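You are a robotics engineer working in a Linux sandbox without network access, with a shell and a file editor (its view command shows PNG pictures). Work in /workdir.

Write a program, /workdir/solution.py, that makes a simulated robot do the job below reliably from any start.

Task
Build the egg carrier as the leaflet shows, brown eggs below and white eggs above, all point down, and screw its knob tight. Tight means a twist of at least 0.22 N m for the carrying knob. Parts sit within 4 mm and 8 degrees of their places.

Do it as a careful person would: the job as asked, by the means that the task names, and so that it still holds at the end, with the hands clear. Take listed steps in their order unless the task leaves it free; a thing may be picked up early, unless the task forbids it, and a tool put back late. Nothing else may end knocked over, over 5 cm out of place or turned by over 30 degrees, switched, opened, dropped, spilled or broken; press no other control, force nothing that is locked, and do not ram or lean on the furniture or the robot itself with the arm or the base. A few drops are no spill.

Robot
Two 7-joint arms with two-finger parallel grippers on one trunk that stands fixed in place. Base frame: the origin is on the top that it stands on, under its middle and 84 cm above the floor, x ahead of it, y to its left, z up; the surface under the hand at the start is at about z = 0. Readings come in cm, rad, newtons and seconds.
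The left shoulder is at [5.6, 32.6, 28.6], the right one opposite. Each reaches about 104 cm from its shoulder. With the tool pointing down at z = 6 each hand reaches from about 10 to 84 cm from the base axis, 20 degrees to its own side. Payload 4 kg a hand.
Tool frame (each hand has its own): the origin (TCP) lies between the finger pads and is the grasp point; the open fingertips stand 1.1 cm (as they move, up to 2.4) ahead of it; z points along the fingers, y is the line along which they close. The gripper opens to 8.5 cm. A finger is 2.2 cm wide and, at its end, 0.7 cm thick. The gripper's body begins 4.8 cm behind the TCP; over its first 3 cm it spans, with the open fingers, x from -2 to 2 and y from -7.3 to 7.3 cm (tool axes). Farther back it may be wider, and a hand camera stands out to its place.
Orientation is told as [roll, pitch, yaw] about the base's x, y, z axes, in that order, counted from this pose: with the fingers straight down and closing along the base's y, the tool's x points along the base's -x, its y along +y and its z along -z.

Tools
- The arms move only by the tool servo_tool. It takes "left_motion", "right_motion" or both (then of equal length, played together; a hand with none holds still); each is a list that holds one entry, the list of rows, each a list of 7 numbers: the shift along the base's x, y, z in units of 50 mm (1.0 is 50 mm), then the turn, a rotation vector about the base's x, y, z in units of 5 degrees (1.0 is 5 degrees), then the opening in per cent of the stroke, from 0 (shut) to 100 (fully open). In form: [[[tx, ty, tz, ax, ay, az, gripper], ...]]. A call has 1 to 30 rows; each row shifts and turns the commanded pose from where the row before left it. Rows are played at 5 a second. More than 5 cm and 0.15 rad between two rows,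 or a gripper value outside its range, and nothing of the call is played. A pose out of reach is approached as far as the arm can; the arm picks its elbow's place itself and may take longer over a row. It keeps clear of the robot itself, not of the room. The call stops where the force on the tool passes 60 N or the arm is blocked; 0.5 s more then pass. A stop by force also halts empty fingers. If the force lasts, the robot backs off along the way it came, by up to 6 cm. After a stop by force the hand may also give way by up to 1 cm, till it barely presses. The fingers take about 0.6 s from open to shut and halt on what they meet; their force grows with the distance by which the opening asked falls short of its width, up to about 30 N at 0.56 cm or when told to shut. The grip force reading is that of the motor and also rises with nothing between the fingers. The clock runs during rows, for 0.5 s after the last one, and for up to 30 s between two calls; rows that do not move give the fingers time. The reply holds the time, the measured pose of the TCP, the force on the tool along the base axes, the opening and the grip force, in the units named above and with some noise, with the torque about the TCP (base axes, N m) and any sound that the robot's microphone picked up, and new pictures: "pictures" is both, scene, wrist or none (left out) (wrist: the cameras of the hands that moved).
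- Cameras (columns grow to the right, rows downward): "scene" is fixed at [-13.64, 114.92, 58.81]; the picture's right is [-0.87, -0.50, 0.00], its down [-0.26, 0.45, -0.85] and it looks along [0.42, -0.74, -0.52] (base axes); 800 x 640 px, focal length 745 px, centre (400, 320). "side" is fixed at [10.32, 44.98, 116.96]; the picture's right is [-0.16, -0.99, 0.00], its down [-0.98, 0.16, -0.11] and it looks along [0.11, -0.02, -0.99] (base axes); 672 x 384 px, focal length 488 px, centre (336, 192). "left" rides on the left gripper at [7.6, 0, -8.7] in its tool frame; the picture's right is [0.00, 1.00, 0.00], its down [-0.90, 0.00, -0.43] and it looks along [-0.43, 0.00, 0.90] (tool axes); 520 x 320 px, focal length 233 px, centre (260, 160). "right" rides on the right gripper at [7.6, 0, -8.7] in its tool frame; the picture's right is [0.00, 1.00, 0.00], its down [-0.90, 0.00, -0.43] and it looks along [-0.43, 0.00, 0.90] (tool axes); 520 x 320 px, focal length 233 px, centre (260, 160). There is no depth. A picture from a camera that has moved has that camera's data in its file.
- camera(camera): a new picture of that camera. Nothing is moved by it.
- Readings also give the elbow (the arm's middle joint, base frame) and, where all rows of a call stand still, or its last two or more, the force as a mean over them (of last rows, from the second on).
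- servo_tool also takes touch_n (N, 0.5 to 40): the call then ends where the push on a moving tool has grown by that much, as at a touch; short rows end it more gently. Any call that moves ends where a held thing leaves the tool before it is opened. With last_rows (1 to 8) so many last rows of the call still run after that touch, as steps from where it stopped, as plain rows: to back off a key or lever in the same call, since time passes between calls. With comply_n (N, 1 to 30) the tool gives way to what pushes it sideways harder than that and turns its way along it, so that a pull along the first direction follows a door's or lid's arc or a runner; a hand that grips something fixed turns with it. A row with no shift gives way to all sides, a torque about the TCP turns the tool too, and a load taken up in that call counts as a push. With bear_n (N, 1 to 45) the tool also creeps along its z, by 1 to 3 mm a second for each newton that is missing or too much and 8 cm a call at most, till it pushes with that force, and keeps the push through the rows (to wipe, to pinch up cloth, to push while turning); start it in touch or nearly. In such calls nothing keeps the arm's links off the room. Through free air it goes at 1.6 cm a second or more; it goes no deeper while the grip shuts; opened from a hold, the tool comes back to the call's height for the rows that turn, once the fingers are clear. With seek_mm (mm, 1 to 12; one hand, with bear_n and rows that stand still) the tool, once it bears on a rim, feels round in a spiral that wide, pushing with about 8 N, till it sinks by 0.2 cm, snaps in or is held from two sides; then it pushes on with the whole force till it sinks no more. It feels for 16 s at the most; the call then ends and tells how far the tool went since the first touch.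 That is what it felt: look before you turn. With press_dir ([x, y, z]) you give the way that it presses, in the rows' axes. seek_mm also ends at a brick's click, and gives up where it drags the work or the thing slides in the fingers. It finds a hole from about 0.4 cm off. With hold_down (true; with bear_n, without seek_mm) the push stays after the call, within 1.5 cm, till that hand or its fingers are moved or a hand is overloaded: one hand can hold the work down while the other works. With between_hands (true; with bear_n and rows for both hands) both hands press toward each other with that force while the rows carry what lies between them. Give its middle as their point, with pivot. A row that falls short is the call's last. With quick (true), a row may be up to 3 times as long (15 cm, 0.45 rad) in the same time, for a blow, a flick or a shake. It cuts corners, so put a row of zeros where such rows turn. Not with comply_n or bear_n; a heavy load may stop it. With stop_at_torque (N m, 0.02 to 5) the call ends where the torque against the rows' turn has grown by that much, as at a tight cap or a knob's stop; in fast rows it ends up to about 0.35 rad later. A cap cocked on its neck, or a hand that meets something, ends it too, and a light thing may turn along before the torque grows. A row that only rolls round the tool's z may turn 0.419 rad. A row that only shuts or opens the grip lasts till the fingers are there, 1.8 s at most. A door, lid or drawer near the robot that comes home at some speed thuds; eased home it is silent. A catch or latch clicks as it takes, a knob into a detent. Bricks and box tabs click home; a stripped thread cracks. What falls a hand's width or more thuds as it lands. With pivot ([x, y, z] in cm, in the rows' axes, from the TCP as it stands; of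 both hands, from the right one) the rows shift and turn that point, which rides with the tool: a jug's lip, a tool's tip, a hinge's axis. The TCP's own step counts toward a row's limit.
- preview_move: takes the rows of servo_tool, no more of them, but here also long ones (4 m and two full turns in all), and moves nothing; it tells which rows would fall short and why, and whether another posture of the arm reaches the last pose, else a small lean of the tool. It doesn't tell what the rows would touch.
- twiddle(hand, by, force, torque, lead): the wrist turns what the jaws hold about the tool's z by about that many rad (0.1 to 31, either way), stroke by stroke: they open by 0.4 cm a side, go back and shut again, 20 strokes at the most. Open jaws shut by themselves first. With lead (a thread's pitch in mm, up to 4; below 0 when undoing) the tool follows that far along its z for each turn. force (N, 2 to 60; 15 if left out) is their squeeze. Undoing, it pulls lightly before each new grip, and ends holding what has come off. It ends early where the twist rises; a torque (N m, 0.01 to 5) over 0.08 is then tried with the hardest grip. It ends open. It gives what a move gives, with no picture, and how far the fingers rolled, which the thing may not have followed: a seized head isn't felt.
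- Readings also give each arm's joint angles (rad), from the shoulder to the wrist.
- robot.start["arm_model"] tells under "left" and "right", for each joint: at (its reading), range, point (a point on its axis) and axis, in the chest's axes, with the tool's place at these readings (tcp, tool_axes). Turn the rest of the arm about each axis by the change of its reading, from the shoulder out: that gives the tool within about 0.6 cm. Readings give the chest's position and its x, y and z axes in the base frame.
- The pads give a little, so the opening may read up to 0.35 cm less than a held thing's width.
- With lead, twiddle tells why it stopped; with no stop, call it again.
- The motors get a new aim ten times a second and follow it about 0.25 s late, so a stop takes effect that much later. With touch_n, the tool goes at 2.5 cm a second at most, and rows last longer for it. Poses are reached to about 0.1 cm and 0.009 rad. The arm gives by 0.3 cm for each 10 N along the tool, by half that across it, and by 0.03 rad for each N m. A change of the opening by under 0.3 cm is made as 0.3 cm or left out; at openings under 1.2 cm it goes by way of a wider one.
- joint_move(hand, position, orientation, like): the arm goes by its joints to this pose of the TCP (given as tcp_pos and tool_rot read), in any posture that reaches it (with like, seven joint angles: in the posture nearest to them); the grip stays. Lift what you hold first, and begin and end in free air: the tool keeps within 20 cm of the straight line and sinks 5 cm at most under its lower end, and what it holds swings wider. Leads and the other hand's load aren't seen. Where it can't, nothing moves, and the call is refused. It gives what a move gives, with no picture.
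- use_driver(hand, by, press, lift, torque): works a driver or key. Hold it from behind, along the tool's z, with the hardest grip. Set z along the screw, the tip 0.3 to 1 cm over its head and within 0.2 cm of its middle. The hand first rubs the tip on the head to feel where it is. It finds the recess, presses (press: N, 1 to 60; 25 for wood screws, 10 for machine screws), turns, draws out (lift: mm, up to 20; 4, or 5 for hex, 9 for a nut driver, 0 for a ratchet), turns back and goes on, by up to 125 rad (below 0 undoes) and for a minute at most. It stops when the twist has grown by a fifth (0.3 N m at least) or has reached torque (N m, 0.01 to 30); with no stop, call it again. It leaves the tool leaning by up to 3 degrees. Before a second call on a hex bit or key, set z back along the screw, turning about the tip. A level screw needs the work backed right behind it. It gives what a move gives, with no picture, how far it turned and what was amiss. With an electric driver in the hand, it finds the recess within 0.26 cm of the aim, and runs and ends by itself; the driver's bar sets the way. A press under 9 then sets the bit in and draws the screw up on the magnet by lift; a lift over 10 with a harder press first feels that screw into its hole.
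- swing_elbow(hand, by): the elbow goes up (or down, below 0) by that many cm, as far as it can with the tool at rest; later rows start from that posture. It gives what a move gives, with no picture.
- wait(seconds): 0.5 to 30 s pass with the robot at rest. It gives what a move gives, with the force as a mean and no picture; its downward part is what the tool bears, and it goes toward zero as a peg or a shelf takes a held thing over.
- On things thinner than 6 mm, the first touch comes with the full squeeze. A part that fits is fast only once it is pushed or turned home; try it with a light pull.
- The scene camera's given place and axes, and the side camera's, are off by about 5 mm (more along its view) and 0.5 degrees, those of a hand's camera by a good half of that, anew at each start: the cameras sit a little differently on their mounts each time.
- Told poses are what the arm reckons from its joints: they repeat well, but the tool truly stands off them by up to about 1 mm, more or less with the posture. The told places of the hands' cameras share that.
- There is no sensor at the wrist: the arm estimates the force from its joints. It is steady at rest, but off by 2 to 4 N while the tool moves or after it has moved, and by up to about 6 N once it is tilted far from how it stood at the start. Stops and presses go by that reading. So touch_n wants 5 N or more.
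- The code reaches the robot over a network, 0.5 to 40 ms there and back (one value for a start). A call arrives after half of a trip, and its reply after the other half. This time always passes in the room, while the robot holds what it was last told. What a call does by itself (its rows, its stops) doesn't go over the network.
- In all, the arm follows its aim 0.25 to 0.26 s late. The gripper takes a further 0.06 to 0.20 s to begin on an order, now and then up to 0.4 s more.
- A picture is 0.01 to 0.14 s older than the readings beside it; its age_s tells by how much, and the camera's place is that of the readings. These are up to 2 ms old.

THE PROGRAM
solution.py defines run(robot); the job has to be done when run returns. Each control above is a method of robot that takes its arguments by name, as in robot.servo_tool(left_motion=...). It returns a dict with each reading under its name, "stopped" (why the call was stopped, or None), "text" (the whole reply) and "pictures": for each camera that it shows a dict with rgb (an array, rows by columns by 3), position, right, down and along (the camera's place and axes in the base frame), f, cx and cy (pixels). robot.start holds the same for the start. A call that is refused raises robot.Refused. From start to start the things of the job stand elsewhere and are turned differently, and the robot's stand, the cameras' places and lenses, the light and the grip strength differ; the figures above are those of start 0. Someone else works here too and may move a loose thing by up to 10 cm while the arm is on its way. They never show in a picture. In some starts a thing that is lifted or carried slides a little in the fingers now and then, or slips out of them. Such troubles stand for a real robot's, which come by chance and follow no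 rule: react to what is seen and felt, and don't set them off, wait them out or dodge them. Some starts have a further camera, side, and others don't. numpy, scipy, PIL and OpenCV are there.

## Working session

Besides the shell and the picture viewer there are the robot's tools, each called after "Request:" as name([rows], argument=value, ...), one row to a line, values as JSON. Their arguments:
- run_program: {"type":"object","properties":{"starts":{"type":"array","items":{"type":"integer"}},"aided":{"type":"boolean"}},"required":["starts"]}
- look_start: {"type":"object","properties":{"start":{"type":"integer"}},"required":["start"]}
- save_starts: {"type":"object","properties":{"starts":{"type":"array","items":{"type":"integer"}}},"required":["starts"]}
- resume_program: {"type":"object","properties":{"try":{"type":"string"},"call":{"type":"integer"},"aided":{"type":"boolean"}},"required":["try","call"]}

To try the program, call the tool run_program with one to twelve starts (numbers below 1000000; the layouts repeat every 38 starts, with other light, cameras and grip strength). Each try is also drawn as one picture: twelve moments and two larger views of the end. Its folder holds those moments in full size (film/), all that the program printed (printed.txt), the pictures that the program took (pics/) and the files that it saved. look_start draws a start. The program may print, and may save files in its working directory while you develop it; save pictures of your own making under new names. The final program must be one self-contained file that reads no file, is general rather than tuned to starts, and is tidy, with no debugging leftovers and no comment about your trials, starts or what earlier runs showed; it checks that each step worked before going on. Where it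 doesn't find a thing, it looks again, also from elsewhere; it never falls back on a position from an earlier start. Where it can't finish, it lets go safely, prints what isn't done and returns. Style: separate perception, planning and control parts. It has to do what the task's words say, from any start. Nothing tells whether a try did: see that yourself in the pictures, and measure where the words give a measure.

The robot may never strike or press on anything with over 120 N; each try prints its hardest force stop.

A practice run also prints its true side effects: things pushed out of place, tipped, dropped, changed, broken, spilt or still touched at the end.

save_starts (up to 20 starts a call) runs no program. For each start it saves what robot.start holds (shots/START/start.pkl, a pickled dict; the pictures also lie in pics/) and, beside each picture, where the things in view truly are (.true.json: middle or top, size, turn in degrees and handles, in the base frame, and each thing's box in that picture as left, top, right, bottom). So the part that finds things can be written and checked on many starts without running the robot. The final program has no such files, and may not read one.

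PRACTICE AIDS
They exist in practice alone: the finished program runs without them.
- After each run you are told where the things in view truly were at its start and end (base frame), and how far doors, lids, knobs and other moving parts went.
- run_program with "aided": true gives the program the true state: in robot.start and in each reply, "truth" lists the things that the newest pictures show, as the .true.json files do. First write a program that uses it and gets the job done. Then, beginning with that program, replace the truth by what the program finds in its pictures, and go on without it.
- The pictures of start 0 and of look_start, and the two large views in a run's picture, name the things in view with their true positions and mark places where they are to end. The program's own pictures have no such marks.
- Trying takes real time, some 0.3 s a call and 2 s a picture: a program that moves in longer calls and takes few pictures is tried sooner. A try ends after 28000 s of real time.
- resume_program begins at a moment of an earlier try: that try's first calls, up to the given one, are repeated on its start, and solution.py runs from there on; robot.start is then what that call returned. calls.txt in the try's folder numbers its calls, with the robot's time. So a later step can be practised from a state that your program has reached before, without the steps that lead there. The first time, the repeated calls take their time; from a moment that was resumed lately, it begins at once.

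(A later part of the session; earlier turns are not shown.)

Request:
run_program(starts=[241,224,215,221,228,229,230,235,237,238,245,248], aided=true)

```text
start 241: the program ran to its end; ended at 1298 s after 652 calls; force stops 0; side effects: none; picture: runs/025_start241/film.png
truly, at the start (base frame, cm): short spacer middle [46.3, 23.6, 2.4], turned -17.0 degrees; egg plate middle [28.8, 21.6, 2.5], turned 96.0 degrees; brown egg middle [24.0, 76.8, 4.6], turned -90.0 degrees; brown egg middle [24.0, 70.8, 4.6], turned -90.0 degrees; brown egg middle [24.0, 64.8, 4.6], turned -90.0 degrees; brown egg middle [30.0, 76.8, 4.6], turned -90.0 degrees; brown egg middle [30.0, 70.8, 4.6], turned -90.0 degrees; brown egg middle [30.0, 64.8, 4.6], turned -90.0 degrees; long spacer middle [47.7, 2.0, 3.5], turned -42.0 degrees; egg plate middle [25.9, -5.5, 2.5], turned -168.0 degrees; white egg middle [36.0, 76.8, 4.6], turned -90.0 degrees; white egg middle [36.0, 70.8, 4.6], turned -90.0 degrees; white egg middle [24.0, 35.6, 4.2], turned -168.0 degrees; white egg middle [42.0, 76.8, 4.6], turned -90.0 degrees; white egg middle [38.3, 39.3, 4.2], turned 118.0 degrees; white egg middle [46.3, 37.6, 4.2], turned 12.0 degrees
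truly, at the end (base frame, cm): short spacer middle [27.0, 51.5, 3.6], turned -119.0 degrees; egg plate middle [27.0, 51.5, 5.7], turned 149.0 degrees; brown egg middle [22.4, 54.2, 6.1], turned 13.0 degrees; brown egg middle [27.1, 56.8, 6.1], turned -86.0 degrees; brown egg middle [22.4, 48.9, 6.1], turned -145.0 degrees; brown egg middle [31.6, 48.8, 6.0], turned 26.0 degrees; brown egg middle [26.9, 46.2, 6.0], turned 101.0 degrees; brown egg middle [31.6, 54.1, 6.1], turned -134.0 degrees; long spacer middle [27.0, 51.5, 15.3], turned -67.0 degrees; egg plate middle [27.0, 51.5, 12.1], turned -151.0 degrees; white egg middle [27.1, 56.8, 12.4], turned -124.0 degrees; white egg middle [31.6, 48.8, 12.5], turned -50.0 degrees; white egg middle [22.4, 48.9, 12.4], turned 18.0 degrees; white egg middle [26.9, 46.2, 12.5], turned 0.0 degrees; white egg middle [31.6, 54.1, 12.4], turned -27.0 degrees; white egg middle [22.5, 54.2, 12.4], turned -43.0 degrees

start 224: the program ran to its end; ended at 1225 s after 618 calls; force stops 0; side effects: none; picture: runs/025_start224/film.png
truly, at the start (base frame, cm): short spacer middle [37.1, -4.7, 2.4], turned -88.0 degrees; egg plate middle [22.9, 12.1, 2.5], turned 59.0 degrees; brown egg middle [24.0, 56.8, 4.6], turned -90.0 degrees; brown egg middle [24.0, 50.8, 4.6], turned -90.0 degrees; brown egg middle [24.0, 44.8, 4.6], turned -90.0 degrees; brown egg middle [30.0, 56.8, 4.6], turned -90.0 degrees; brown egg middle [30.0, 50.8, 4.6], turned -90.0 degrees; brown egg middle [30.0, 44.8, 4.6], turned -90.0 degrees; long spacer middle [47.8, 11.2, 3.5], turned 103.0 degrees; egg plate middle [20.1, -17.5, 2.5], turned 97.0 degrees; white egg middle [36.0, 56.8, 4.6], turned -90.0 degrees; white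 egg middle [36.0, 50.8, 4.6], turned -90.0 degrees; white egg middle [36.0, 44.8, 4.6], turned -90.0 degrees; white egg middle [42.0, 56.8, 4.6], turned -90.0 degrees; white egg middle [42.0, 50.8, 4.6], turned -90.0 degrees; white egg middle [42.0, 44.8, 4.6], turned -90.0 degrees
truly, at the end (base frame, cm): short spacer middle [27.0, 31.5, 3.6], turned 12.0 degrees; egg plate middle [27.0, 31.5, 5.7], turned 31.0 degrees; brown egg middle [22.5, 28.8, 6.1], turned 72.0 degrees; brown egg middle [27.0, 36.8, 6.0], turned -78.0 degrees; brown egg middle [22.4, 34.1, 6.0], turned -131.0 degrees; brown egg middle [31.6, 34.2, 6.0], turned -116.0 degrees; brown egg middle [27.1, 26.2, 6.1], turned 108.0 degrees; brown egg middle [31.7, 28.9, 6.0], turned 94.0 degrees; long spacer middle [26.9, 31.5, 8.9], turned -151.0 degrees; egg plate middle [27.1, 31.5, 12.1], turned -30.0 degrees; white egg middle [27.1, 36.8, 12.4], turned 125.0 degrees; white egg middle [22.4, 28.9, 12.5], turned 95.0 degrees; white egg middle [22.5, 34.2, 12.4], turned -130.0 degrees; white egg middle [27.0, 26.2, 12.5], turned 0.0 degrees; white egg middle [31.7, 34.1, 12.5], turned -177.0 degrees; white egg middle [31.6, 28.8, 12.4], turned 22.0 degrees

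start 215: the program ran to its end; ended at 830 s after 493 calls; force stops 0; side effects: none; picture: runs/025_start215/film.png
truly, at the start (base frame, cm): short spacer middle [38.4, 35.8, 2.4], turned -17.0 degrees; egg plate middle [38.5, 16.5, 2.5], turned -90.0 degrees; brown egg middle [24.0, 76.8, 4.6], turned -90.0 degrees; brown egg middle [24.0, 70.8, 4.6], turned -90.0 degrees; brown egg middle [24.0, 64.8, 4.6], turned -90.0 degrees; brown egg middle [30.0, 76.8, 4.6], turned -90.0 degrees; brown egg middle [30.0, 70.8, 4.6], turned -90.0 degrees; brown egg middle [21.5, 31.3, 4.2], turned 7.0 degrees; long spacer middle [15.8, 41.6, 1.0], turned 90.0 degrees; egg plate middle [20.7, -5.6, 2.5], turned 133.0 degrees; white egg middle [36.0, 76.8, 4.6], turned -90.0 degrees; white egg middle [36.0, 70.8, 4.6], turned -90.0 degrees; white egg middle [36.0, 64.8, 4.6], turned -90.0 degrees; white egg middle [42.0, 76.8, 4.6], turned -90.0 degrees; white egg middle [42.0, 70.8, 4.6], turned -90.0 degrees; white egg middle [42.0, 64.8, 4.6], turned -90.0 degrees
truly, at the end (base frame, cm): short spacer middle [27.0, 51.5, 3.6], turned 25.0 degrees; egg plate middle [27.0, 51.5, 5.7], turned 150.0 degrees; brown egg middle [22.4, 54.2, 6.0], turned 29.0 degrees; brown egg middle [27.0, 56.8, 6.1], turned -86.0 degrees; brown egg middle [31.6, 54.1, 6.1], turned -99.0 degrees; brown egg middle [31.6, 48.8, 6.0], turned 26.0 degrees; brown egg middle [27.0, 46.2, 6.0], turned 103.0 degrees; brown egg middle [22.4, 48.9, 6.0], turned 85.0 degrees; long spacer middle [15.8, 41.6, 1.0], turned 90.0 degrees; egg plate middle [27.0, 51.5, 12.1], turned -151.0 degrees; white egg middle [22.4, 54.2, 12.4], turned 140.0 degrees; white egg middle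 [27.1, 56.8, 12.5], turned -109.0 degrees; white egg middle [22.4, 48.9, 12.5], turned 159.0 degrees; white egg middle [31.6, 48.8, 12.4], turned -45.0 degrees; white egg middle [26.9, 46.2, 12.5], turned -5.0 degrees; white egg middle [31.6, 54.1, 12.4], turned -164.0 degrees
Traceback (most recent call last):
  File "solution.py", line 2499, in run
    job.build()
    ~~~~~~~~~^^
  File "solution.py", line 2368, in build
    self.place(self.world.next_on_post(kind))
    ~~~~~~~~~~^^^^^^^^^^^^^^^^^^^^^^^^^^^^^^^
  File "solution.py", line 2426, in place
    if self._move_toward(goal) and self._confirm(goal):
       ~~~~~~~~~~~~~~~~~^^^^^^
  File "solution.py", line 2458, in _move_toward
    raise Stuck(f"no {goal.kind} can be reached")
<run_path>.Stuck: no long spacer can be reached
Not finished: no long spacer can be reached.  Still to be put in: long spacer, lid, knob.

start 221: the program ran to its end; ended at 1206 s after 607 calls; force stops 0; side effects: none; picture: runs/025_start221/film.png
truly, at the start (base frame, cm): short spacer middle [33.0, 52.4, 2.4], turned 174.0 degrees; egg plate middle [38.5, 36.5, 2.5], turned -90.0 degrees; brown egg middle [24.0, 96.8, 4.6], turned -90.0 degrees; brown egg middle [24.0, 90.8, 4.6], turned -90.0 degrees; brown egg middle [24.0, 84.8, 4.6], turned -90.0 degrees; brown egg middle [30.0, 96.8, 4.6], turned -90.0 degrees; brown egg middle [30.0, 90.8, 4.6], turned -90.0 degrees; brown egg middle [30.0, 84.8, 4.6], turned -90.0 degrees; long spacer middle [37.4, 24.0, 3.5], turned -29.0 degrees; egg plate middle [25.1, 15.6, 2.5], turned -170.0 degrees; white egg middle [36.0, 96.8, 4.6], turned -90.0 degrees; white egg middle [36.0, 90.8, 4.6], turned -90.0 degrees; white egg middle [36.0, 84.8, 4.6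], turned -90.0 degrees; white egg middle [42.0, 96.8, 4.6], turned -90.0 degrees; white egg middle [42.0, 90.8, 4.6], turned -90.0 degrees; white egg middle [36.3, 57.4, 4.2], turned 167.0 degrees
truly, at the end (base frame, cm): short spacer middle [27.0, 71.5, 3.6], turned -159.0 degrees; egg plate middle [27.0, 71.5, 5.7], turned -31.0 degrees; brown egg middle [22.4, 68.9, 6.1], turned -176.0 degrees; brown egg middle [27.2, 76.8, 6.0], turned -12.0 degrees; brown egg middle [22.5, 74.2, 6.0], turned -132.0 degrees; brown egg middle [31.7, 74.0, 6.0], turned 153.0 degrees; brown egg middle [26.9, 66.2, 6.0], turned -12.0 degrees; brown egg middle [31.6, 68.7, 6.0], turned 47.0 degrees; long spacer middle [27.0, 71.4, 15.3], turned 166.0 degrees; egg plate middle [27.0, 71.4, 12.1], turned 29.0 degrees; white egg middle [22.5, 74.2, 12.4], turned 160.0 degrees; white egg middle [22.4, 68.8, 12.5], turned -170.0 degrees; white egg middle [27.0, 66.1, 12.5], turned -18.0 degrees; white egg middle [31.6, 68.8, 12.5], turned -30.0 degrees; white egg middle [31.7, 74.1, 12.4], turned -163.0 degrees; white egg middle [27.1, 76.7, 12.5], turned 118.0 degrees

start 228: the program ran to its end; ended at 2789 s after 1484 calls; force stops 0; side effects: none; picture: runs/025_start228/film.png
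truly, at the start (base frame, cm): short spacer middle [15.6, 43.9, 1.0], turned -92.0 degrees; egg plate middle [38.5, 16.5, 2.5], turned -90.0 degrees; brown egg middle [24.0, 76.8, 4.6], turned -90.0 degrees; brown egg middle [9.3, 72.6, 2.3], turned 95.0 degrees; brown egg middle [24.0, 64.8, 4.6], turned -90.0 degrees; brown egg middle [30.0, 76.8, 4.6], turned -90.0 degrees; brown egg middle [30.0, 70.8, 4.6], turned -90.0 degrees; brown egg middle [30.0, 64.8, 4.6], turned -90.0 degrees; long spacer middle [36.3, 58.5, 3.5], turned -176.0 degrees; egg plate middle [26.5, -6.7, 2.5], turned 63.0 degrees; white egg middle [36.0, 76.8, 4.6], turned -90.0 degrees; white egg middle [46.4, 51.1, 4.2], turned -175.0 degrees; white egg middle [36.0, 64.8, 4.6], turned -90.0 degrees; white egg middle [42.0, 76.8, 4.6], turned -90.0 degrees; white egg middle [42.0, 70.8, 4.6], turned -90.0 degrees; white egg middle [37.8, 50.8, 4.2], turned -20.0 degrees
truly, at the end (base frame, cm): short spacer middle [27.0, 51.5, 3.6], turned -129.0 degrees; egg plate middle [27.0, 51.5, 5.7], turned -31.0 degrees; brown egg middle [22.5, 54.3, 6.0], turned 25.0 degrees; brown egg middle [31.5, 48.7, 6.0], turned -110.0 degrees; brown egg middle [22.3, 49.0, 6.0], turned -118.0 degrees; brown egg middle [26.8, 46.2, 6.1], turned 63.0 degrees; brown egg middle [27.1, 56.8, 6.0], turned -83.0 degrees; brown egg middle [31.6, 54.0, 6.0], turned 152.0 degrees; long spacer middle [27.0, 51.5, 8.9], turned 158.0 degrees; egg plate middle [27.0, 51.5, 12.1], turned 90.0 degrees; white egg middle [27.0, 46.2, 12.4], turned 56.0 degrees; white egg middle [31.6, 48.8, 12.5], turned -101.0 degrees; white egg middle [31.6, 54.1, 12.4], turned -139.0 degrees; white egg middle [22.4, 54.2, 12.5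], turned 152.0 degrees; white egg middle [27.1, 56.8, 12.5], turned -153.0 degrees; white egg middle [22.5, 48.9, 12.4], turned 64.0 degrees

start 229: the program ran to its end; ended at 1319 s after 666 calls; force stops 0; side effects: none; picture: runs/025_start229/film.png
truly, at the start (base frame, cm): short spacer middle [38.2, 13.1, 2.4], turned -137.0 degrees; egg plate middle [38.5, -3.5, 2.5], turned -90.0 degrees; brown egg middle [24.0, 56.8, 4.6], turned -90.0 degrees; brown egg middle [24.0, 50.8, 4.6], turned -90.0 degrees; brown egg middle [36.3, 19.5, 4.2], turned 48.0 degrees; brown egg middle [30.0, 56.8, 4.6], turned -90.0 degrees; brown egg middle [30.0, 50.8, 4.6], turned -90.0 degrees; brown egg middle [30.0, 44.8, 4.6], turned -90.0 degrees; long spacer middle [30.7, 17.4, 3.5], turned 91.0 degrees; egg plate middle [17.3, 2.1, 2.4], turned -52.0 degrees; white egg middle [36.0, 56.8, 4.6], turned -90.0 degrees; white egg middle [36.0, 50.8, 4.6], turned -90.0 degrees; white egg middle [36.0, 44.8, 4.6], turned -90.0 degrees; white egg middle [42.0, 56.8, 4.6], turned -90.0 degrees; white egg middle [54.5, 49.1, 2.1], turned 156.0 degrees; white egg middle [42.0, 44.8, 4.6], turned -90.0 degrees
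truly, at the end (base frame, cm): short spacer middle [27.0, 31.6, 3.6], turned -118.0 degrees; egg plate middle [27.1, 31.5, 12.1], turned 31.0 degrees; brown egg middle [26.9, 36.8, 6.0], turned -100.0 degrees; brown egg middle [22.5, 28.7, 6.1], turned 104.0 degrees; brown egg middle [22.4, 34.0, 6.0], turned -152.0 degrees; brown egg middle [27.2, 26.2, 6.1], turned 107.0 degrees; brown egg middle [31.6, 34.3, 6.0], turned -115.0 degrees; brown egg middle [31.7, 29.0, 6.0], turned 95.0 degrees; long spacer middle [27.0, 31.6, 15.3], turned 100.0 degrees; egg plate middle [27.0, 31.5, 5.7], turned -88.0 degrees; white egg middle [31.6, 34.2, 12.4], turned -161.0 degrees; white egg middle [22.5, 28.8, 12.5], turned 93.0 degrees; white egg middle [22.5, 34.1, 12.4], turned -130.0 degrees; white egg middle [27.0, 36.8, 12.5], turned 177.0 degrees; white egg middle [27.1, 26.2, 12.4], turned -168.0 degrees; white egg middle [31.7, 28.9, 12.5], turned 22.0 degrees

start 230: the program ran to its end; ended at 1444 s after 747 calls; force stops 0; side effects: none; picture: runs/025_start230/film.png
truly, at the start (base frame, cm): short spacer middle [41.4, -11.1, 2.4], turned -47.0 degrees; egg plate middle [27.5, -3.6, 2.5], turned -145.0 degrees; brown egg middle [24.0, 46.8, 4.6], turned -90.0 degrees; brown egg middle [24.0, 40.8, 4.6], turned -90.0 degrees; brown egg middle [24.0, 34.8, 4.6], turned -90.0 degrees; brown egg middle [30.0, 46.8, 4.6], turned -90.0 degrees; brown egg middle [30.0, 40.8, 4.6], turned -90.0 degrees; brown egg middle [30.0, 34.8, 4.6], turned -90.0 degrees; long spacer middle [38.0, -21.8, 3.5], turned -103.0 degrees; egg plate middle [28.3, -37.5, 2.4], turned 98.0 degrees; white egg middle [36.0, 46.8, 4.6], turned -90.0 degrees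; white egg middle [36.0, 40.8, 4.6], turned -90.0 degrees; white egg middle [36.0, 34.8, 4.6], turned -90.0 degrees; white egg middle [42.0, 46.8, 4.6], turned -90.0 degrees; white egg middle [59.3, 43.0, 2.3], turned 127.0 degrees; white egg middle [42.0, 34.8, 4.6], turned -90.0 degrees
truly, at the end (base frame, cm): short spacer middle [27.4, 21.4, 3.6], turned 12.0 degrees; egg plate middle [27.4, 21.4, 5.7], turned -86.0 degrees; brown egg middle [23.1, 18.4, 6.0], turned 158.0 degrees; brown egg middle [27.0, 26.7, 6.0], turned -119.0 degrees; brown egg middle [22.6, 23.7, 6.0], turned -14.0 degrees; brown egg middle [31.8, 24.4, 6.0], turned -46.0 degrees; brown egg middle [27.8, 16.1, 6.0], turned 61.0 degrees; brown egg middle [32.2, 19.1, 6.0], turned 98.0 degrees; long spacer middle [27.4, 21.4, 15.3], turned 29.0 degrees; egg plate middle [27.4, 21.4, 12.1], turned -86.0 degrees; white egg middle [31.8, 24.4, 12.5], turned -121.0 degrees; white egg middle [27.1, 26.7, 12.4], turned 60.0 degrees; white egg middle [22.6, 23.8, 12.4], turned -128.0 degrees; white egg middle [27.7, 16.1, 12.5], turned 3.0 degrees; white egg middle [23.0, 18.5, 12.4], turned -23.0 degrees; white egg middle [32.2, 19.1, 12.5], turned 47.0 degrees

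start 235: the program ran to its end; ended at 1368 s after 687 calls; force stops 0; side effects: none; picture: runs/025_start235/film.png
truly, at the start (base frame, cm): short spacer middle [19.1, 24.3, 2.4], turned -29.0 degrees; egg plate middle [38.5, 16.5, 2.5], turned -90.0 degrees; brown egg middle [24.0, 76.8, 4.6], turned -90.0 degrees; brown egg middle [24.0, 70.8, 4.6], turned -90.0 degrees; brown egg middle [24.0, 64.8, 4.6], turned -90.0 degrees; brown egg middle [30.0, 76.8, 4.6], turned -90.0 degrees; brown egg middle [30.0, 70.8, 4.6], turned -90.0 degrees; brown egg middle [12.4, 72.1, 2.2], turned 104.0 degrees; long spacer middle [20.1, 11.6, 3.5], turned -24.0 degrees; egg plate middle [27.2, -6.6, 2.5], turned -86.0 degrees; white egg middle [36.0, 76.8, 4.6], turned -90.0 degrees; white egg middle [36.0, 70.8, 4.6], turned -90.0 degrees; white egg middle [36.0, 64.8, 4.6], turned -90.0 degrees; white egg middle [42.0, 76.8, 4.6], turned -90.0 degrees; white egg middle [42.0, 70.8, 4.6], turned -90.0 degrees; white egg middle [53.6, 67.5, 2.3], turned 118.0 degrees
truly, at the end (base frame, cm): short spacer middle [27.0, 51.5, 3.6], turned 132.0 degrees; egg plate middle [27.0, 51.5, 5.7], turned 151.0 degrees; brown egg middle [22.4, 54.0, 6.0], turned 50.0 degrees; brown egg middle [26.9, 56.8, 6.0], turned -77.0 degrees; brown egg middle [22.5, 48.7, 6.0], turned -70.0 degrees; brown egg middle [27.2, 46.2, 6.0], turned 80.0 degrees; brown egg middle [31.6, 54.2, 6.1], turned 141.0 degrees; brown egg middle [31.7, 48.9, 6.1], turned 126.0 degrees; long spacer middle [27.0, 51.5, 15.3], turned 70.0 degrees; egg plate middle [27.1, 51.5, 12.1], turned -30.0 degrees; white egg middle [27.0, 46.2, 12.4], turned 56.0 degrees; white egg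 middle [31.7, 54.2, 12.4], turned 154.0 degrees; white egg middle [22.5, 48.9, 12.5], turned 101.0 degrees; white egg middle [22.5, 54.2, 12.5], turned 131.0 degrees; white egg middle [27.1, 56.8, 12.5], turned -155.0 degrees; white egg middle [31.6, 48.8, 12.4], turned 74.0 degrees

start 237: the program ran to its end; ended at 1128 s after 571 calls; force stops 0; side effects: none; picture: runs/025_start237/film.png
truly, at the start (base frame, cm): short spacer middle [15.9, 56.8, 1.0], turned 94.0 degrees; egg plate middle [40.6, 13.3, 2.5], turned 10.0 degrees; brown egg middle [24.0, 76.8, 4.6], turned -90.0 degrees; brown egg middle [24.0, 70.8, 4.6], turned -90.0 degrees; brown egg middle [18.3, 40.3, 4.2], turned -148.0 degrees; brown egg middle [30.0, 76.8, 4.6], turned -90.0 degrees; brown egg middle [30.0, 70.8, 4.6], turned -90.0 degrees; brown egg middle [30.0, 64.8, 4.6], turned -90.0 degrees; long spacer middle [29.2, 38.6, 3.5], turned -157.0 degrees; egg plate middle [19.1, -2.0, 2.5], turned -80.0 degrees; white egg middle [36.0, 76.8, 4.6], turned -90.0 degrees; white egg middle [36.0, 70.8, 4.6], turned -90.0 degrees; white egg middle [36.0, 64.8, 4.6], turned -90.0 degrees; white egg middle [42.0, 76.8, 4.6], turned -90.0 degrees; white egg middle [42.0, 70.8, 4.6], turned -90.0 degrees; white egg middle [42.0, 64.8, 4.6], turned -90.0 degrees
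truly, at the end (base frame, cm): short spacer middle [27.0, 51.5, 3.6], turned 44.0 degrees; egg plate middle [27.0, 51.5, 5.7], turned 30.0 degrees; brown egg middle [22.4, 54.2, 6.1], turned 31.0 degrees; brown egg middle [27.1, 56.8, 6.0], turned -78.0 degrees; brown egg middle [22.4, 48.9, 6.0], turned -116.0 degrees; brown egg middle [31.6, 48.8, 6.0], turned 26.0 degrees; brown egg middle [27.0, 46.2, 6.0], turned 101.0 degrees; brown egg middle [31.6, 54.2, 6.0], turned 134.0 degrees; long spacer middle [27.0, 51.5, 8.9], turned -158.0 degrees; egg plate middle [27.1, 51.5, 12.1], turned -31.0 degrees; white egg middle [22.5, 54.3, 12.5], turned 123.0 degrees; white egg middle [27.2, 56.8, 12.5], turned -110.0 degrees; white egg middle [22.4, 48.9, 12.4], turned 174.0 degrees; white egg middle [31.6, 48.8, 12.4], turned -42.0 degrees; white egg middle [27.0, 46.2, 12.5], turned 25.0 degrees; white egg middle [31.7, 54.1, 12.4], turned -162.0 degrees

start 238: the program ran to its end; ended at 1335 s after 683 calls; force stops 0; side effects: none; picture: runs/025_start238/film.png
truly, at the start (base frame, cm): short spacer middle [15.9, 16.7, 1.0], turned -93.0 degrees; egg plate middle [38.5, -3.5, 2.5], turned -90.0 degrees; brown egg middle [24.0, 56.8, 4.6], turned -90.0 degrees; brown egg middle [24.0, 50.8, 4.6], turned -90.0 degrees; brown egg middle [24.0, 44.8, 4.6], turned -90.0 degrees; brown egg middle [30.0, 56.8, 4.6], turned -90.0 degrees; brown egg middle [30.0, 50.8, 4.6], turned -90.0 degrees; brown egg middle [28.3, 18.5, 4.2], turned 72.0 degrees; long spacer middle [50.0, 20.2, 2.3], turned -173.0 degrees; egg plate middle [26.8, -24.2, 2.5], turned 88.0 degrees; white egg middle [36.0, 56.8, 4.6], turned -90.0 degrees; white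 egg middle [36.0, 50.8, 4.6], turned -90.0 degrees; white egg middle [36.0, 44.8, 4.6], turned -90.0 degrees; white egg middle [42.0, 56.8, 4.6], turned -90.0 degrees; white egg middle [42.0, 50.8, 4.6], turned -90.0 degrees; white egg middle [42.0, 44.8, 4.6], turned -90.0 degrees
truly, at the end (base frame, cm): short spacer middle [26.9, 31.5, 3.6], turned 61.0 degrees; egg plate middle [27.0, 31.5, 5.7], turned 89.0 degrees; brown egg middle [22.4, 28.9, 6.1], turned 77.0 degrees; brown egg middle [27.1, 36.8, 6.0], turned -79.0 degrees; brown egg middle [31.6, 28.8, 6.0], turned 116.0 degrees; brown egg middle [31.6, 34.1, 6.1], turned -122.0 degrees; brown egg middle [26.9, 26.2, 6.1], turned 66.0 degrees; brown egg middle [22.4, 34.2, 6.0], turned -154.0 degrees; long spacer middle [27.0, 31.5, 15.3], turned -109.0 degrees; egg plate middle [27.0, 31.5, 12.1], turned -91.0 degrees; white egg middle [27.1, 36.8, 12.4], turned 126.0 degrees; white egg middle [22.4, 28.9, 12.5], turned 100.0 degrees; white egg middle [22.5, 34.2, 12.4], turned -131.0 degrees; white egg middle [27.0, 26.2, 12.5], turned 1.0 degrees; white egg middle [31.7, 34.1, 12.4], turned -117.0 degrees; white egg middle [31.6, 28.7, 12.4], turned 47.0 degrees

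start 245: the program ran to its end; ended at 846 s after 491 calls; force stops 0; side effects: carrier egg04 broken; picture: runs/025_start245/film.png
truly, at the start (base frame, cm): short spacer middle [30.9, 21.5, 2.4], turned -15.0 degrees; egg plate middle [38.5, -3.5, 2.5], turned -90.0 degrees; brown egg middle [24.0, 56.8, 4.6], turned -90.0 degrees; brown egg middle [24.0, 50.8, 4.6], turned -90.0 degrees; brown egg middle [24.0, 44.8, 4.6], turned -90.0 degrees; brown egg middle [30.0, 56.8, 4.6], turned -90.0 degrees; brown egg middle [3.6, 44.1, 2.1], turned -101.0 degrees; brown egg middle [30.0, 44.8, 4.6], turned -90.0 degrees; long spacer middle [37.0, 16.9, 3.5], turned 10.0 degrees; egg plate middle [17.7, -12.3, 2.5], turned 149.0 degrees; white egg middle [36.0, 56.8, 4.6], turned -90.0 degrees; white egg middle [36.0, 50.8, 4.6], turned -90.0 degrees; white egg middle [36.0, 44.8, 4.6], turned -90.0 degrees; white egg middle [42.0, 56.8, 4.6], turned -90.0 degrees; white egg middle [42.0, 50.8, 4.6], turned -90.0 degrees; white egg middle [42.0, 44.8, 4.6], turned -90.0 degrees
truly, at the end (base frame, cm): short spacer middle [26.9, 31.5, 3.6], turned 8.0 degrees; egg plate middle [27.0, 31.6, 5.7], turned -30.0 degrees; brown egg middle [27.0, 36.9, 6.0], turned -136.0 degrees; brown egg middle [22.4, 28.9, 6.1], turned 102.0 degrees; brown egg middle [22.4, 34.2, 6.0], turned -133.0 degrees; brown egg middle [31.6, 34.2, 6.1], turned -151.0 degrees; brown egg middle [1446.2, 885.1, -6081.4], turned -93.0 degrees; brown egg middle [31.6, 28.9, 6.1], turned 77.0 degrees; long spacer middle [37.0, 16.9, 3.5], turned 10.0 degrees; egg plate middle [17.7, -12.3, 2.5], turned 149.0 degrees; white egg middle [36.1, 56.9, 4.6], turned -90.0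 degrees; white egg middle [36.1, 50.9, 4.6], turned -90.0 degrees; white egg middle [36.1, 44.9, 4.6], turned -90.0 degrees; white egg middle [42.1, 56.9, 4.6], turned -90.0 degrees; white egg middle [42.1, 50.9, 4.6], turned -90.0 degrees; white egg middle [42.1, 44.9, 4.6], turned -90.0 degrees
Traceback (most recent call last):
  File "solution.py", line 2499, in run
    job.build()
    ~~~~~~~~~^^
  File "solution.py", line 2364, in build
    self.fill_plate(kind)
    ~~~~~~~~~~~~~~~^^^^^^
  File "solution.py", line 2381, in fill_plate
    self.place(goal)
    ~~~~~~~~~~^^^^^^
  File "solution.py", line 2426, in place
    if self._move_toward(goal) and self._confirm(goal):
       ~~~~~~~~~~~~~~~~~^^^^^^
  File "solution.py", line 2449, in _move_toward
    raise Stuck(f"a {goal.kind} wasn't found")
<run_path>.Stuck: a brown egg wasn't found
Not finished: a brown egg wasn't found.  Still to be put in: brown egg, long spacer, plate, white egg, white egg, white egg, white egg, white egg, white egg, long spacer, lid, knob.

start 248: the program ran to its end; ended at 1365 s after 706 calls; force stops 0; side effects: none; picture: runs/025_start248/film.png
truly, at the start (base frame, cm): short spacer middle [33.6, 19.2, 2.4], turned -59.0 degrees; egg plate middle [22.4, 21.3, 2.5], turned -90.0 degrees; brown egg middle [8.5, 47.7, 2.1], turned -147.0 degrees; brown egg middle [24.0, 70.8, 4.6], turned -90.0 degrees; brown egg middle [24.0, 64.8, 4.6], turned -90.0 degrees; brown egg middle [30.0, 76.8, 4.6], turned -90.0 degrees; brown egg middle [30.0, 70.8, 4.6], turned -90.0 degrees; brown egg middle [30.0, 64.8, 4.6], turned -90.0 degrees; long spacer middle [44.3, 26.5, 3.5], turned -30.0 degrees; egg plate middle [21.3, 2.4, 2.5], turned -96.0 degrees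; white egg middle [36.0, 76.8, 4.6], turned -90.0 degrees; white egg middle [55.0, 67.4, 2.3], turned -83.0 degrees; white egg middle [36.0, 64.8, 4.6], turned -90.0 degrees; white egg middle [42.0, 76.8, 4.6], turned -90.0 degrees; white egg middle [42.0, 70.8, 4.6], turned -90.0 degrees; white egg middle [42.0, 64.8, 4.6], turned -90.0 degrees
truly, at the end (base frame, cm): short spacer middle [27.1, 51.5, 3.6], turned -5.0 degrees; egg plate middle [27.0, 51.5, 5.7], turned 90.0 degrees; brown egg middle [31.6, 48.9, 6.0], turned -132.0 degrees; brown egg middle [27.0, 56.8, 6.0], turned -79.0 degrees; brown egg middle [22.5, 48.9, 6.0], turned -71.0 degrees; brown egg middle [22.5, 54.2, 6.0], turned -177.0 degrees; brown egg middle [27.1, 46.2, 6.0], turned 105.0 degrees; brown egg middle [31.6, 54.2, 6.0], turned -139.0 degrees; long spacer middle [27.0, 51.5, 8.9], turned -53.0 degrees; egg plate middle [27.1, 51.5, 12.1], turned 90.0 degrees; white egg middle [27.0, 46.2, 12.4], turned 56.0 degrees; white egg middle [31.6, 48.8, 12.5], turned 64.0 degrees; white egg middle [22.5, 48.9, 12.4], turned 131.0 degrees; white egg middle [22.5, 54.2, 12.4], turned 143.0 degrees; white egg middle [27.1, 56.8, 12.4], turned -147.0 degrees; white egg middle [31.7, 54.1, 12.5], turned -170.0 degrees
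```

```bash
cd /workdir; cat odd.sh; ./odd.sh 025_start245 200 60; echo; sed -n 1,400p runs/025_start245/log.txt | grep -n "brown egg\|LOST\|SLIP\|!!" | tail -50 | cut -c1-210
```

```text
#!/bin/bash
# odd.sh RUNPREFIX: unusual log lines
for d in runs/$1*; do echo "## $d $(tail -1 $d/log.txt | cut -c1-24)"; grep -E '!!|STRAY|FAULT|taken as|TURN BACK|LOST|SLIPPED|MISSED|GONE|no way|no grasp|aside|way closed|refused|doubt|found|missing \[.+\]' $d/log.txt | cut -c1-${2:-150} | head -${3:-12}; done
## runs/025_start245 [486 p92 t835 c114] foun
[56 p10 t93 c13] doubt plate [ 17.31 -12.34   1.96] lean 10.6 yaw 29.9 (err [-0.39 -0.04 -0.54] true 10 yaw 29.0) 0.47
[71 p13 t119 c43] doubt knob [ 37.4  -26.08   3.19] lean 0.0 0.53
[119 p24 t226 c53]   taken as seen
[261 p51 t453 c73]   !!TEXT heard: crash
[262 p51 t454 c73]   SLIPPED [ 3.24 44.21 11.26] 3.6
[262 p51 t454 c73]   LOST [ 3.24 44.21 11.26]
[279 p54 t479 c75] found 13.0 [] missing ['brown egg']
[291 p57 t495 c77] found 22.0 [] missing ['brown egg']
[328 p65 t555 c85] found None [] missing ['brown egg']
[382 p73 t652 c96] found None [] missing ['brown egg']
[414 p81 t706 c103] doubt brown egg [ 5.67 44.87  2.34] lean 111.5 0.33
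[428 p84 t729 c104] found None [] missing ['brown egg']
[486 p92 t835 c114] found None [] missing ['brown egg']

19:[83 p16 t166 c47]     brown egg [30.04 44.88  4.64] lean 0.1 (err [0.04 0.08 0.04] true 0) 0.53
20:[83 p16 t166 c47]     brown egg [24.07 50.86  4.7 ] lean 0.1 (err [0.07 0.06 0.1 ] true 0) 0.5
21:[83 p16 t166 c47]     brown egg [24.05 44.87  4.69] lean 0.1 (err [0.05 0.07 0.09] true 0) 0.49
22:[83 p16 t166 c47]     brown egg [30.09 56.9   4.7 ] lean 0.0 (err [0.09 0.1  0.1 ] true 0) 0.49
58:[128 p26 t242 c54] == PLACE brown egg [22.43 34.22  6.17]
60:[128 p26 t242 c55]   take brown egg [24.05 44.87  4.69] lean 0.1 (err [0.05 0.07 0.09] true 0) 4 to goal
62:[133 p27 t252 c55]   locate brown egg [24.05 44.79  4.74] lean 0.0 (err [ 0.05 -0.01  0.14] true 0) moved [0.03 0.02 0.05] presence 0.52
63:[136 p28 t257 c56]   locate brown egg [24.06 44.8   4.74] lean 0.0 (err [ 0.06 -0.    0.14] true 0) moved [0.03 0.02 0.03] presence 0.51
65:[141 p29 t262 c56]   in hand brown egg [22.4  34.28 13.03] lean 0.0 (err [-0.   -0.02 -0.07] true 0) slid [-0.1  -0.01  0.11] [ 0.  0. -0.] presence 0.76 misfit 0.28 0.28
69:[146 p30 t270 c56]   built brown egg [22.37 34.2   5.93] lean 0.8 (err [-0.03  0.    0.13] true 4) off [-0.03  0.03 -0.23] presence 0.83 1
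70:[146 p30 t270 c56] == PLACE brown egg [31.63 28.97  6.17]
72:[146 p30 t270 c57]   take brown egg [30.02 44.79  4.64] lean 0.1 (err [ 0.02 -0.01  0.04] true 0) 4 to goal
74:[149 p31 t274 c57]   locate brown egg [30.11 44.77  4.74] lean 0.0 (err [ 0.11 -0.03  0.14] true 0) moved [0.03 0.01 0.09] presence 0.54
75:[152 p32 t279 c57]   locate brown egg [30.08 44.78  4.74] lean 0.0 (err [ 0.08 -0.02  0.14] true 0) moved [-0.01  0.01  0.07] presence 0.57
77:[162 p33 t296 c58]   in hand brown egg [31.7  29.04 12.96] lean 0.2 (err [ 0.1   0.04 -0.14] true 3) slid [-0.04  0.06  0.21] [-0. -0.  0.] presence 0.83 misfit 0.25 0.25
81:[167 p34 t303 c58]   built brown egg [31.75 28.93  6.18] lean 12.4 (err [0.15 0.03 0.08] true 4) off [ 0.14 -0.    0.01] presence 0.85 1
82:[167 p34 t303 c58] == PLACE brown egg [22.43 28.91  6.17]
84:[167 p34 t303 c59]   take brown egg [24.1  50.74  4.7 ] lean 0.1 (err [ 0.1  -0.06  0.1 ] true 0) 4 to goal
86:[177 p35 t320 c59]   locate brown egg [24.11 50.79  4.75] lean 0.0 (err [ 0.11 -0.01  0.15] true 0) moved [ 0.01 -0.    0.04] presence 0.49
87:[180 p36 t325 c59]   locate brown egg [24.1  50.77  4.72] lean 0.0 (err [ 0.1  -0.03  0.12] true 0) moved [-0.   -0.03  0.01] presence 0.54
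89:[193 p37 t346 c60]   in hand brown egg [22.44 28.98 13.03] lean 0.3 (err [ 0.04  0.08 -0.07] true 0) slid [-0.02  0.05  0.16] [-0. -0.  0.] presence 0.66 misfit 0.33 0.33
93:[198 p38 t354 c60]   built brown egg [22.51 28.86  6.22] lean 1.2 (err [0.11 0.06 0.22] true 2) off [ 0.06 -0.02  0.05] presence 0.81 1
94:[198 p38 t354 c60] == PLACE brown egg [31.58 34.27  6.17]
96:[198 p38 t354 c61]   take brown egg [30.13 56.84  4.7 ] lean 0.0 (err [0.03 0.04 0.1 ] true 0) 4 to goal
98:[205 p39 t363 c61]   locate brown egg [30.1  56.87  4.75] lean 0.1 (err [-0.    0.07  0.15] true 0) moved [-0.01 -0.    0.05] presence 0.66
99:[208 p40 t368 c61]   locate brown egg [30.02 56.91  4.68] lean 0.1 (err [-0.08  0.11  0.08] true 0) moved [-0.08  0.04 -0.03] presence 0.49
101:[214 p41 t375 c62]   in hand brown egg [31.59 33.96 12.92] lean 8.1 (err [-0.01 -0.24 -0.18] true 0) slid [-0.18  0.04  0.34] [ 0.4   8.02 -0.54] presence 0.71 misfit 0.35 0.42
106:[220 p42 t383 c62]   built brown egg [31.72 34.24  6.19] lean 3.6 (err [0.12 0.04 0.09] true 0) off [0.11 0.02 0.02] presence 0.81 1
107:[220 p42 t383 c62] == PLACE brown egg [27.02 36.87  6.17]
109:[220 p42 t383 c62]   take brown egg [24.06 56.86  4.68] lean 0.1 (err [-0.04 -0.04  0.08] true 0) 4 to goal
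111:[223 p43 t387 c62]   locate brown egg [24.24 56.95  4.75] lean 0.0 (err [0.14 0.05 0.15] true 0) moved [ 0.07 -0.01  0.06] presence 0.61
112:[226 p44 t392 c62]   locate brown egg [24.23 56.96  4.73] lean 0.1 (err [0.13 0.06 0.13] true 0) moved [0.03 0.01 0.03] presence 0.66
114:[232 p45 t398 c63]   in hand brown egg [26.82 36.77 12.96] lean 0.2 (err [-0.08 -0.03 -0.14] true 0) slid [-0.18 -0.02  0.26] [ 0. -0.  0.] presence 0.82 misfit 0.24 0.24
118:[237 p46 t407 c63]   built brown egg [26.97 36.83  5.81] lean 10.3 (err [-0.03 -0.07 -0.19] true 2) off [-0.06 -0.04 -0.36] presence 0.82 1
119:[237 p46 t407 c63] == PLACE brown egg [27.   26.27  6.17]
120:[253 p49 t432 c64]   examined brown egg [ 3.7  44.12  2.11] lean 83.9 (err [0.1  0.02 0.01] true 81) was [ 3.59 44.18  2.06] 74.13 presence 0.81 misfit 0.33
122:[253 p49 t432 c73]   take brown egg [ 3.7  44.12  2.11] lean 83.9 (err [0.1  0.02 0.01] true 81) 4 to brown egg [29.13 13.1   3.52] lean 80.0
123:[256 p50 t445 c73]   locate brown egg [ 3.67 44.13  2.11] lean 83.9 (err [0.07 0.03 0.01] true 81) moved [-0.03  0.02 -0.  ] presence 0.79
124:[259 p51 t450 c73]   locate brown egg [ 3.68 44.07  2.12] lean 83.9 (err [ 0.08 -0.03  0.02] true 81) moved [-0.01 -0.05  0.01] presence 0.83
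126:[261 p51 t453 c73]   !!TEXT heard: crash
129:[262 p51 t454 c73]   SLIPPED [ 3.24 44.21 11.26] 3.6
130:[262 p51 t454 c73]   LOST [ 3.24 44.21 11.26]
132:[279 p54 t479 c75] found 13.0 [] missing ['brown egg']
134:[291 p57 t495 c77] found 22.0 [] missing ['brown egg']
136:[328 p65 t555 c85] found None [] missing ['brown egg']
138:[382 p73 t652 c96] found None [] missing ['brown egg']
139:[382 p73 t652 c96] == PLACE brown egg [27.   26.27  6.17]
141:[414 p81 t706 c103] doubt brown egg [ 5.67 44.87  2.34] lean 111.5 0.33
142:[428 p84 t729 c104] found None [] missing ['brown egg']
144:[486 p92 t835 c114] found None [] missing ['brown egg']
```

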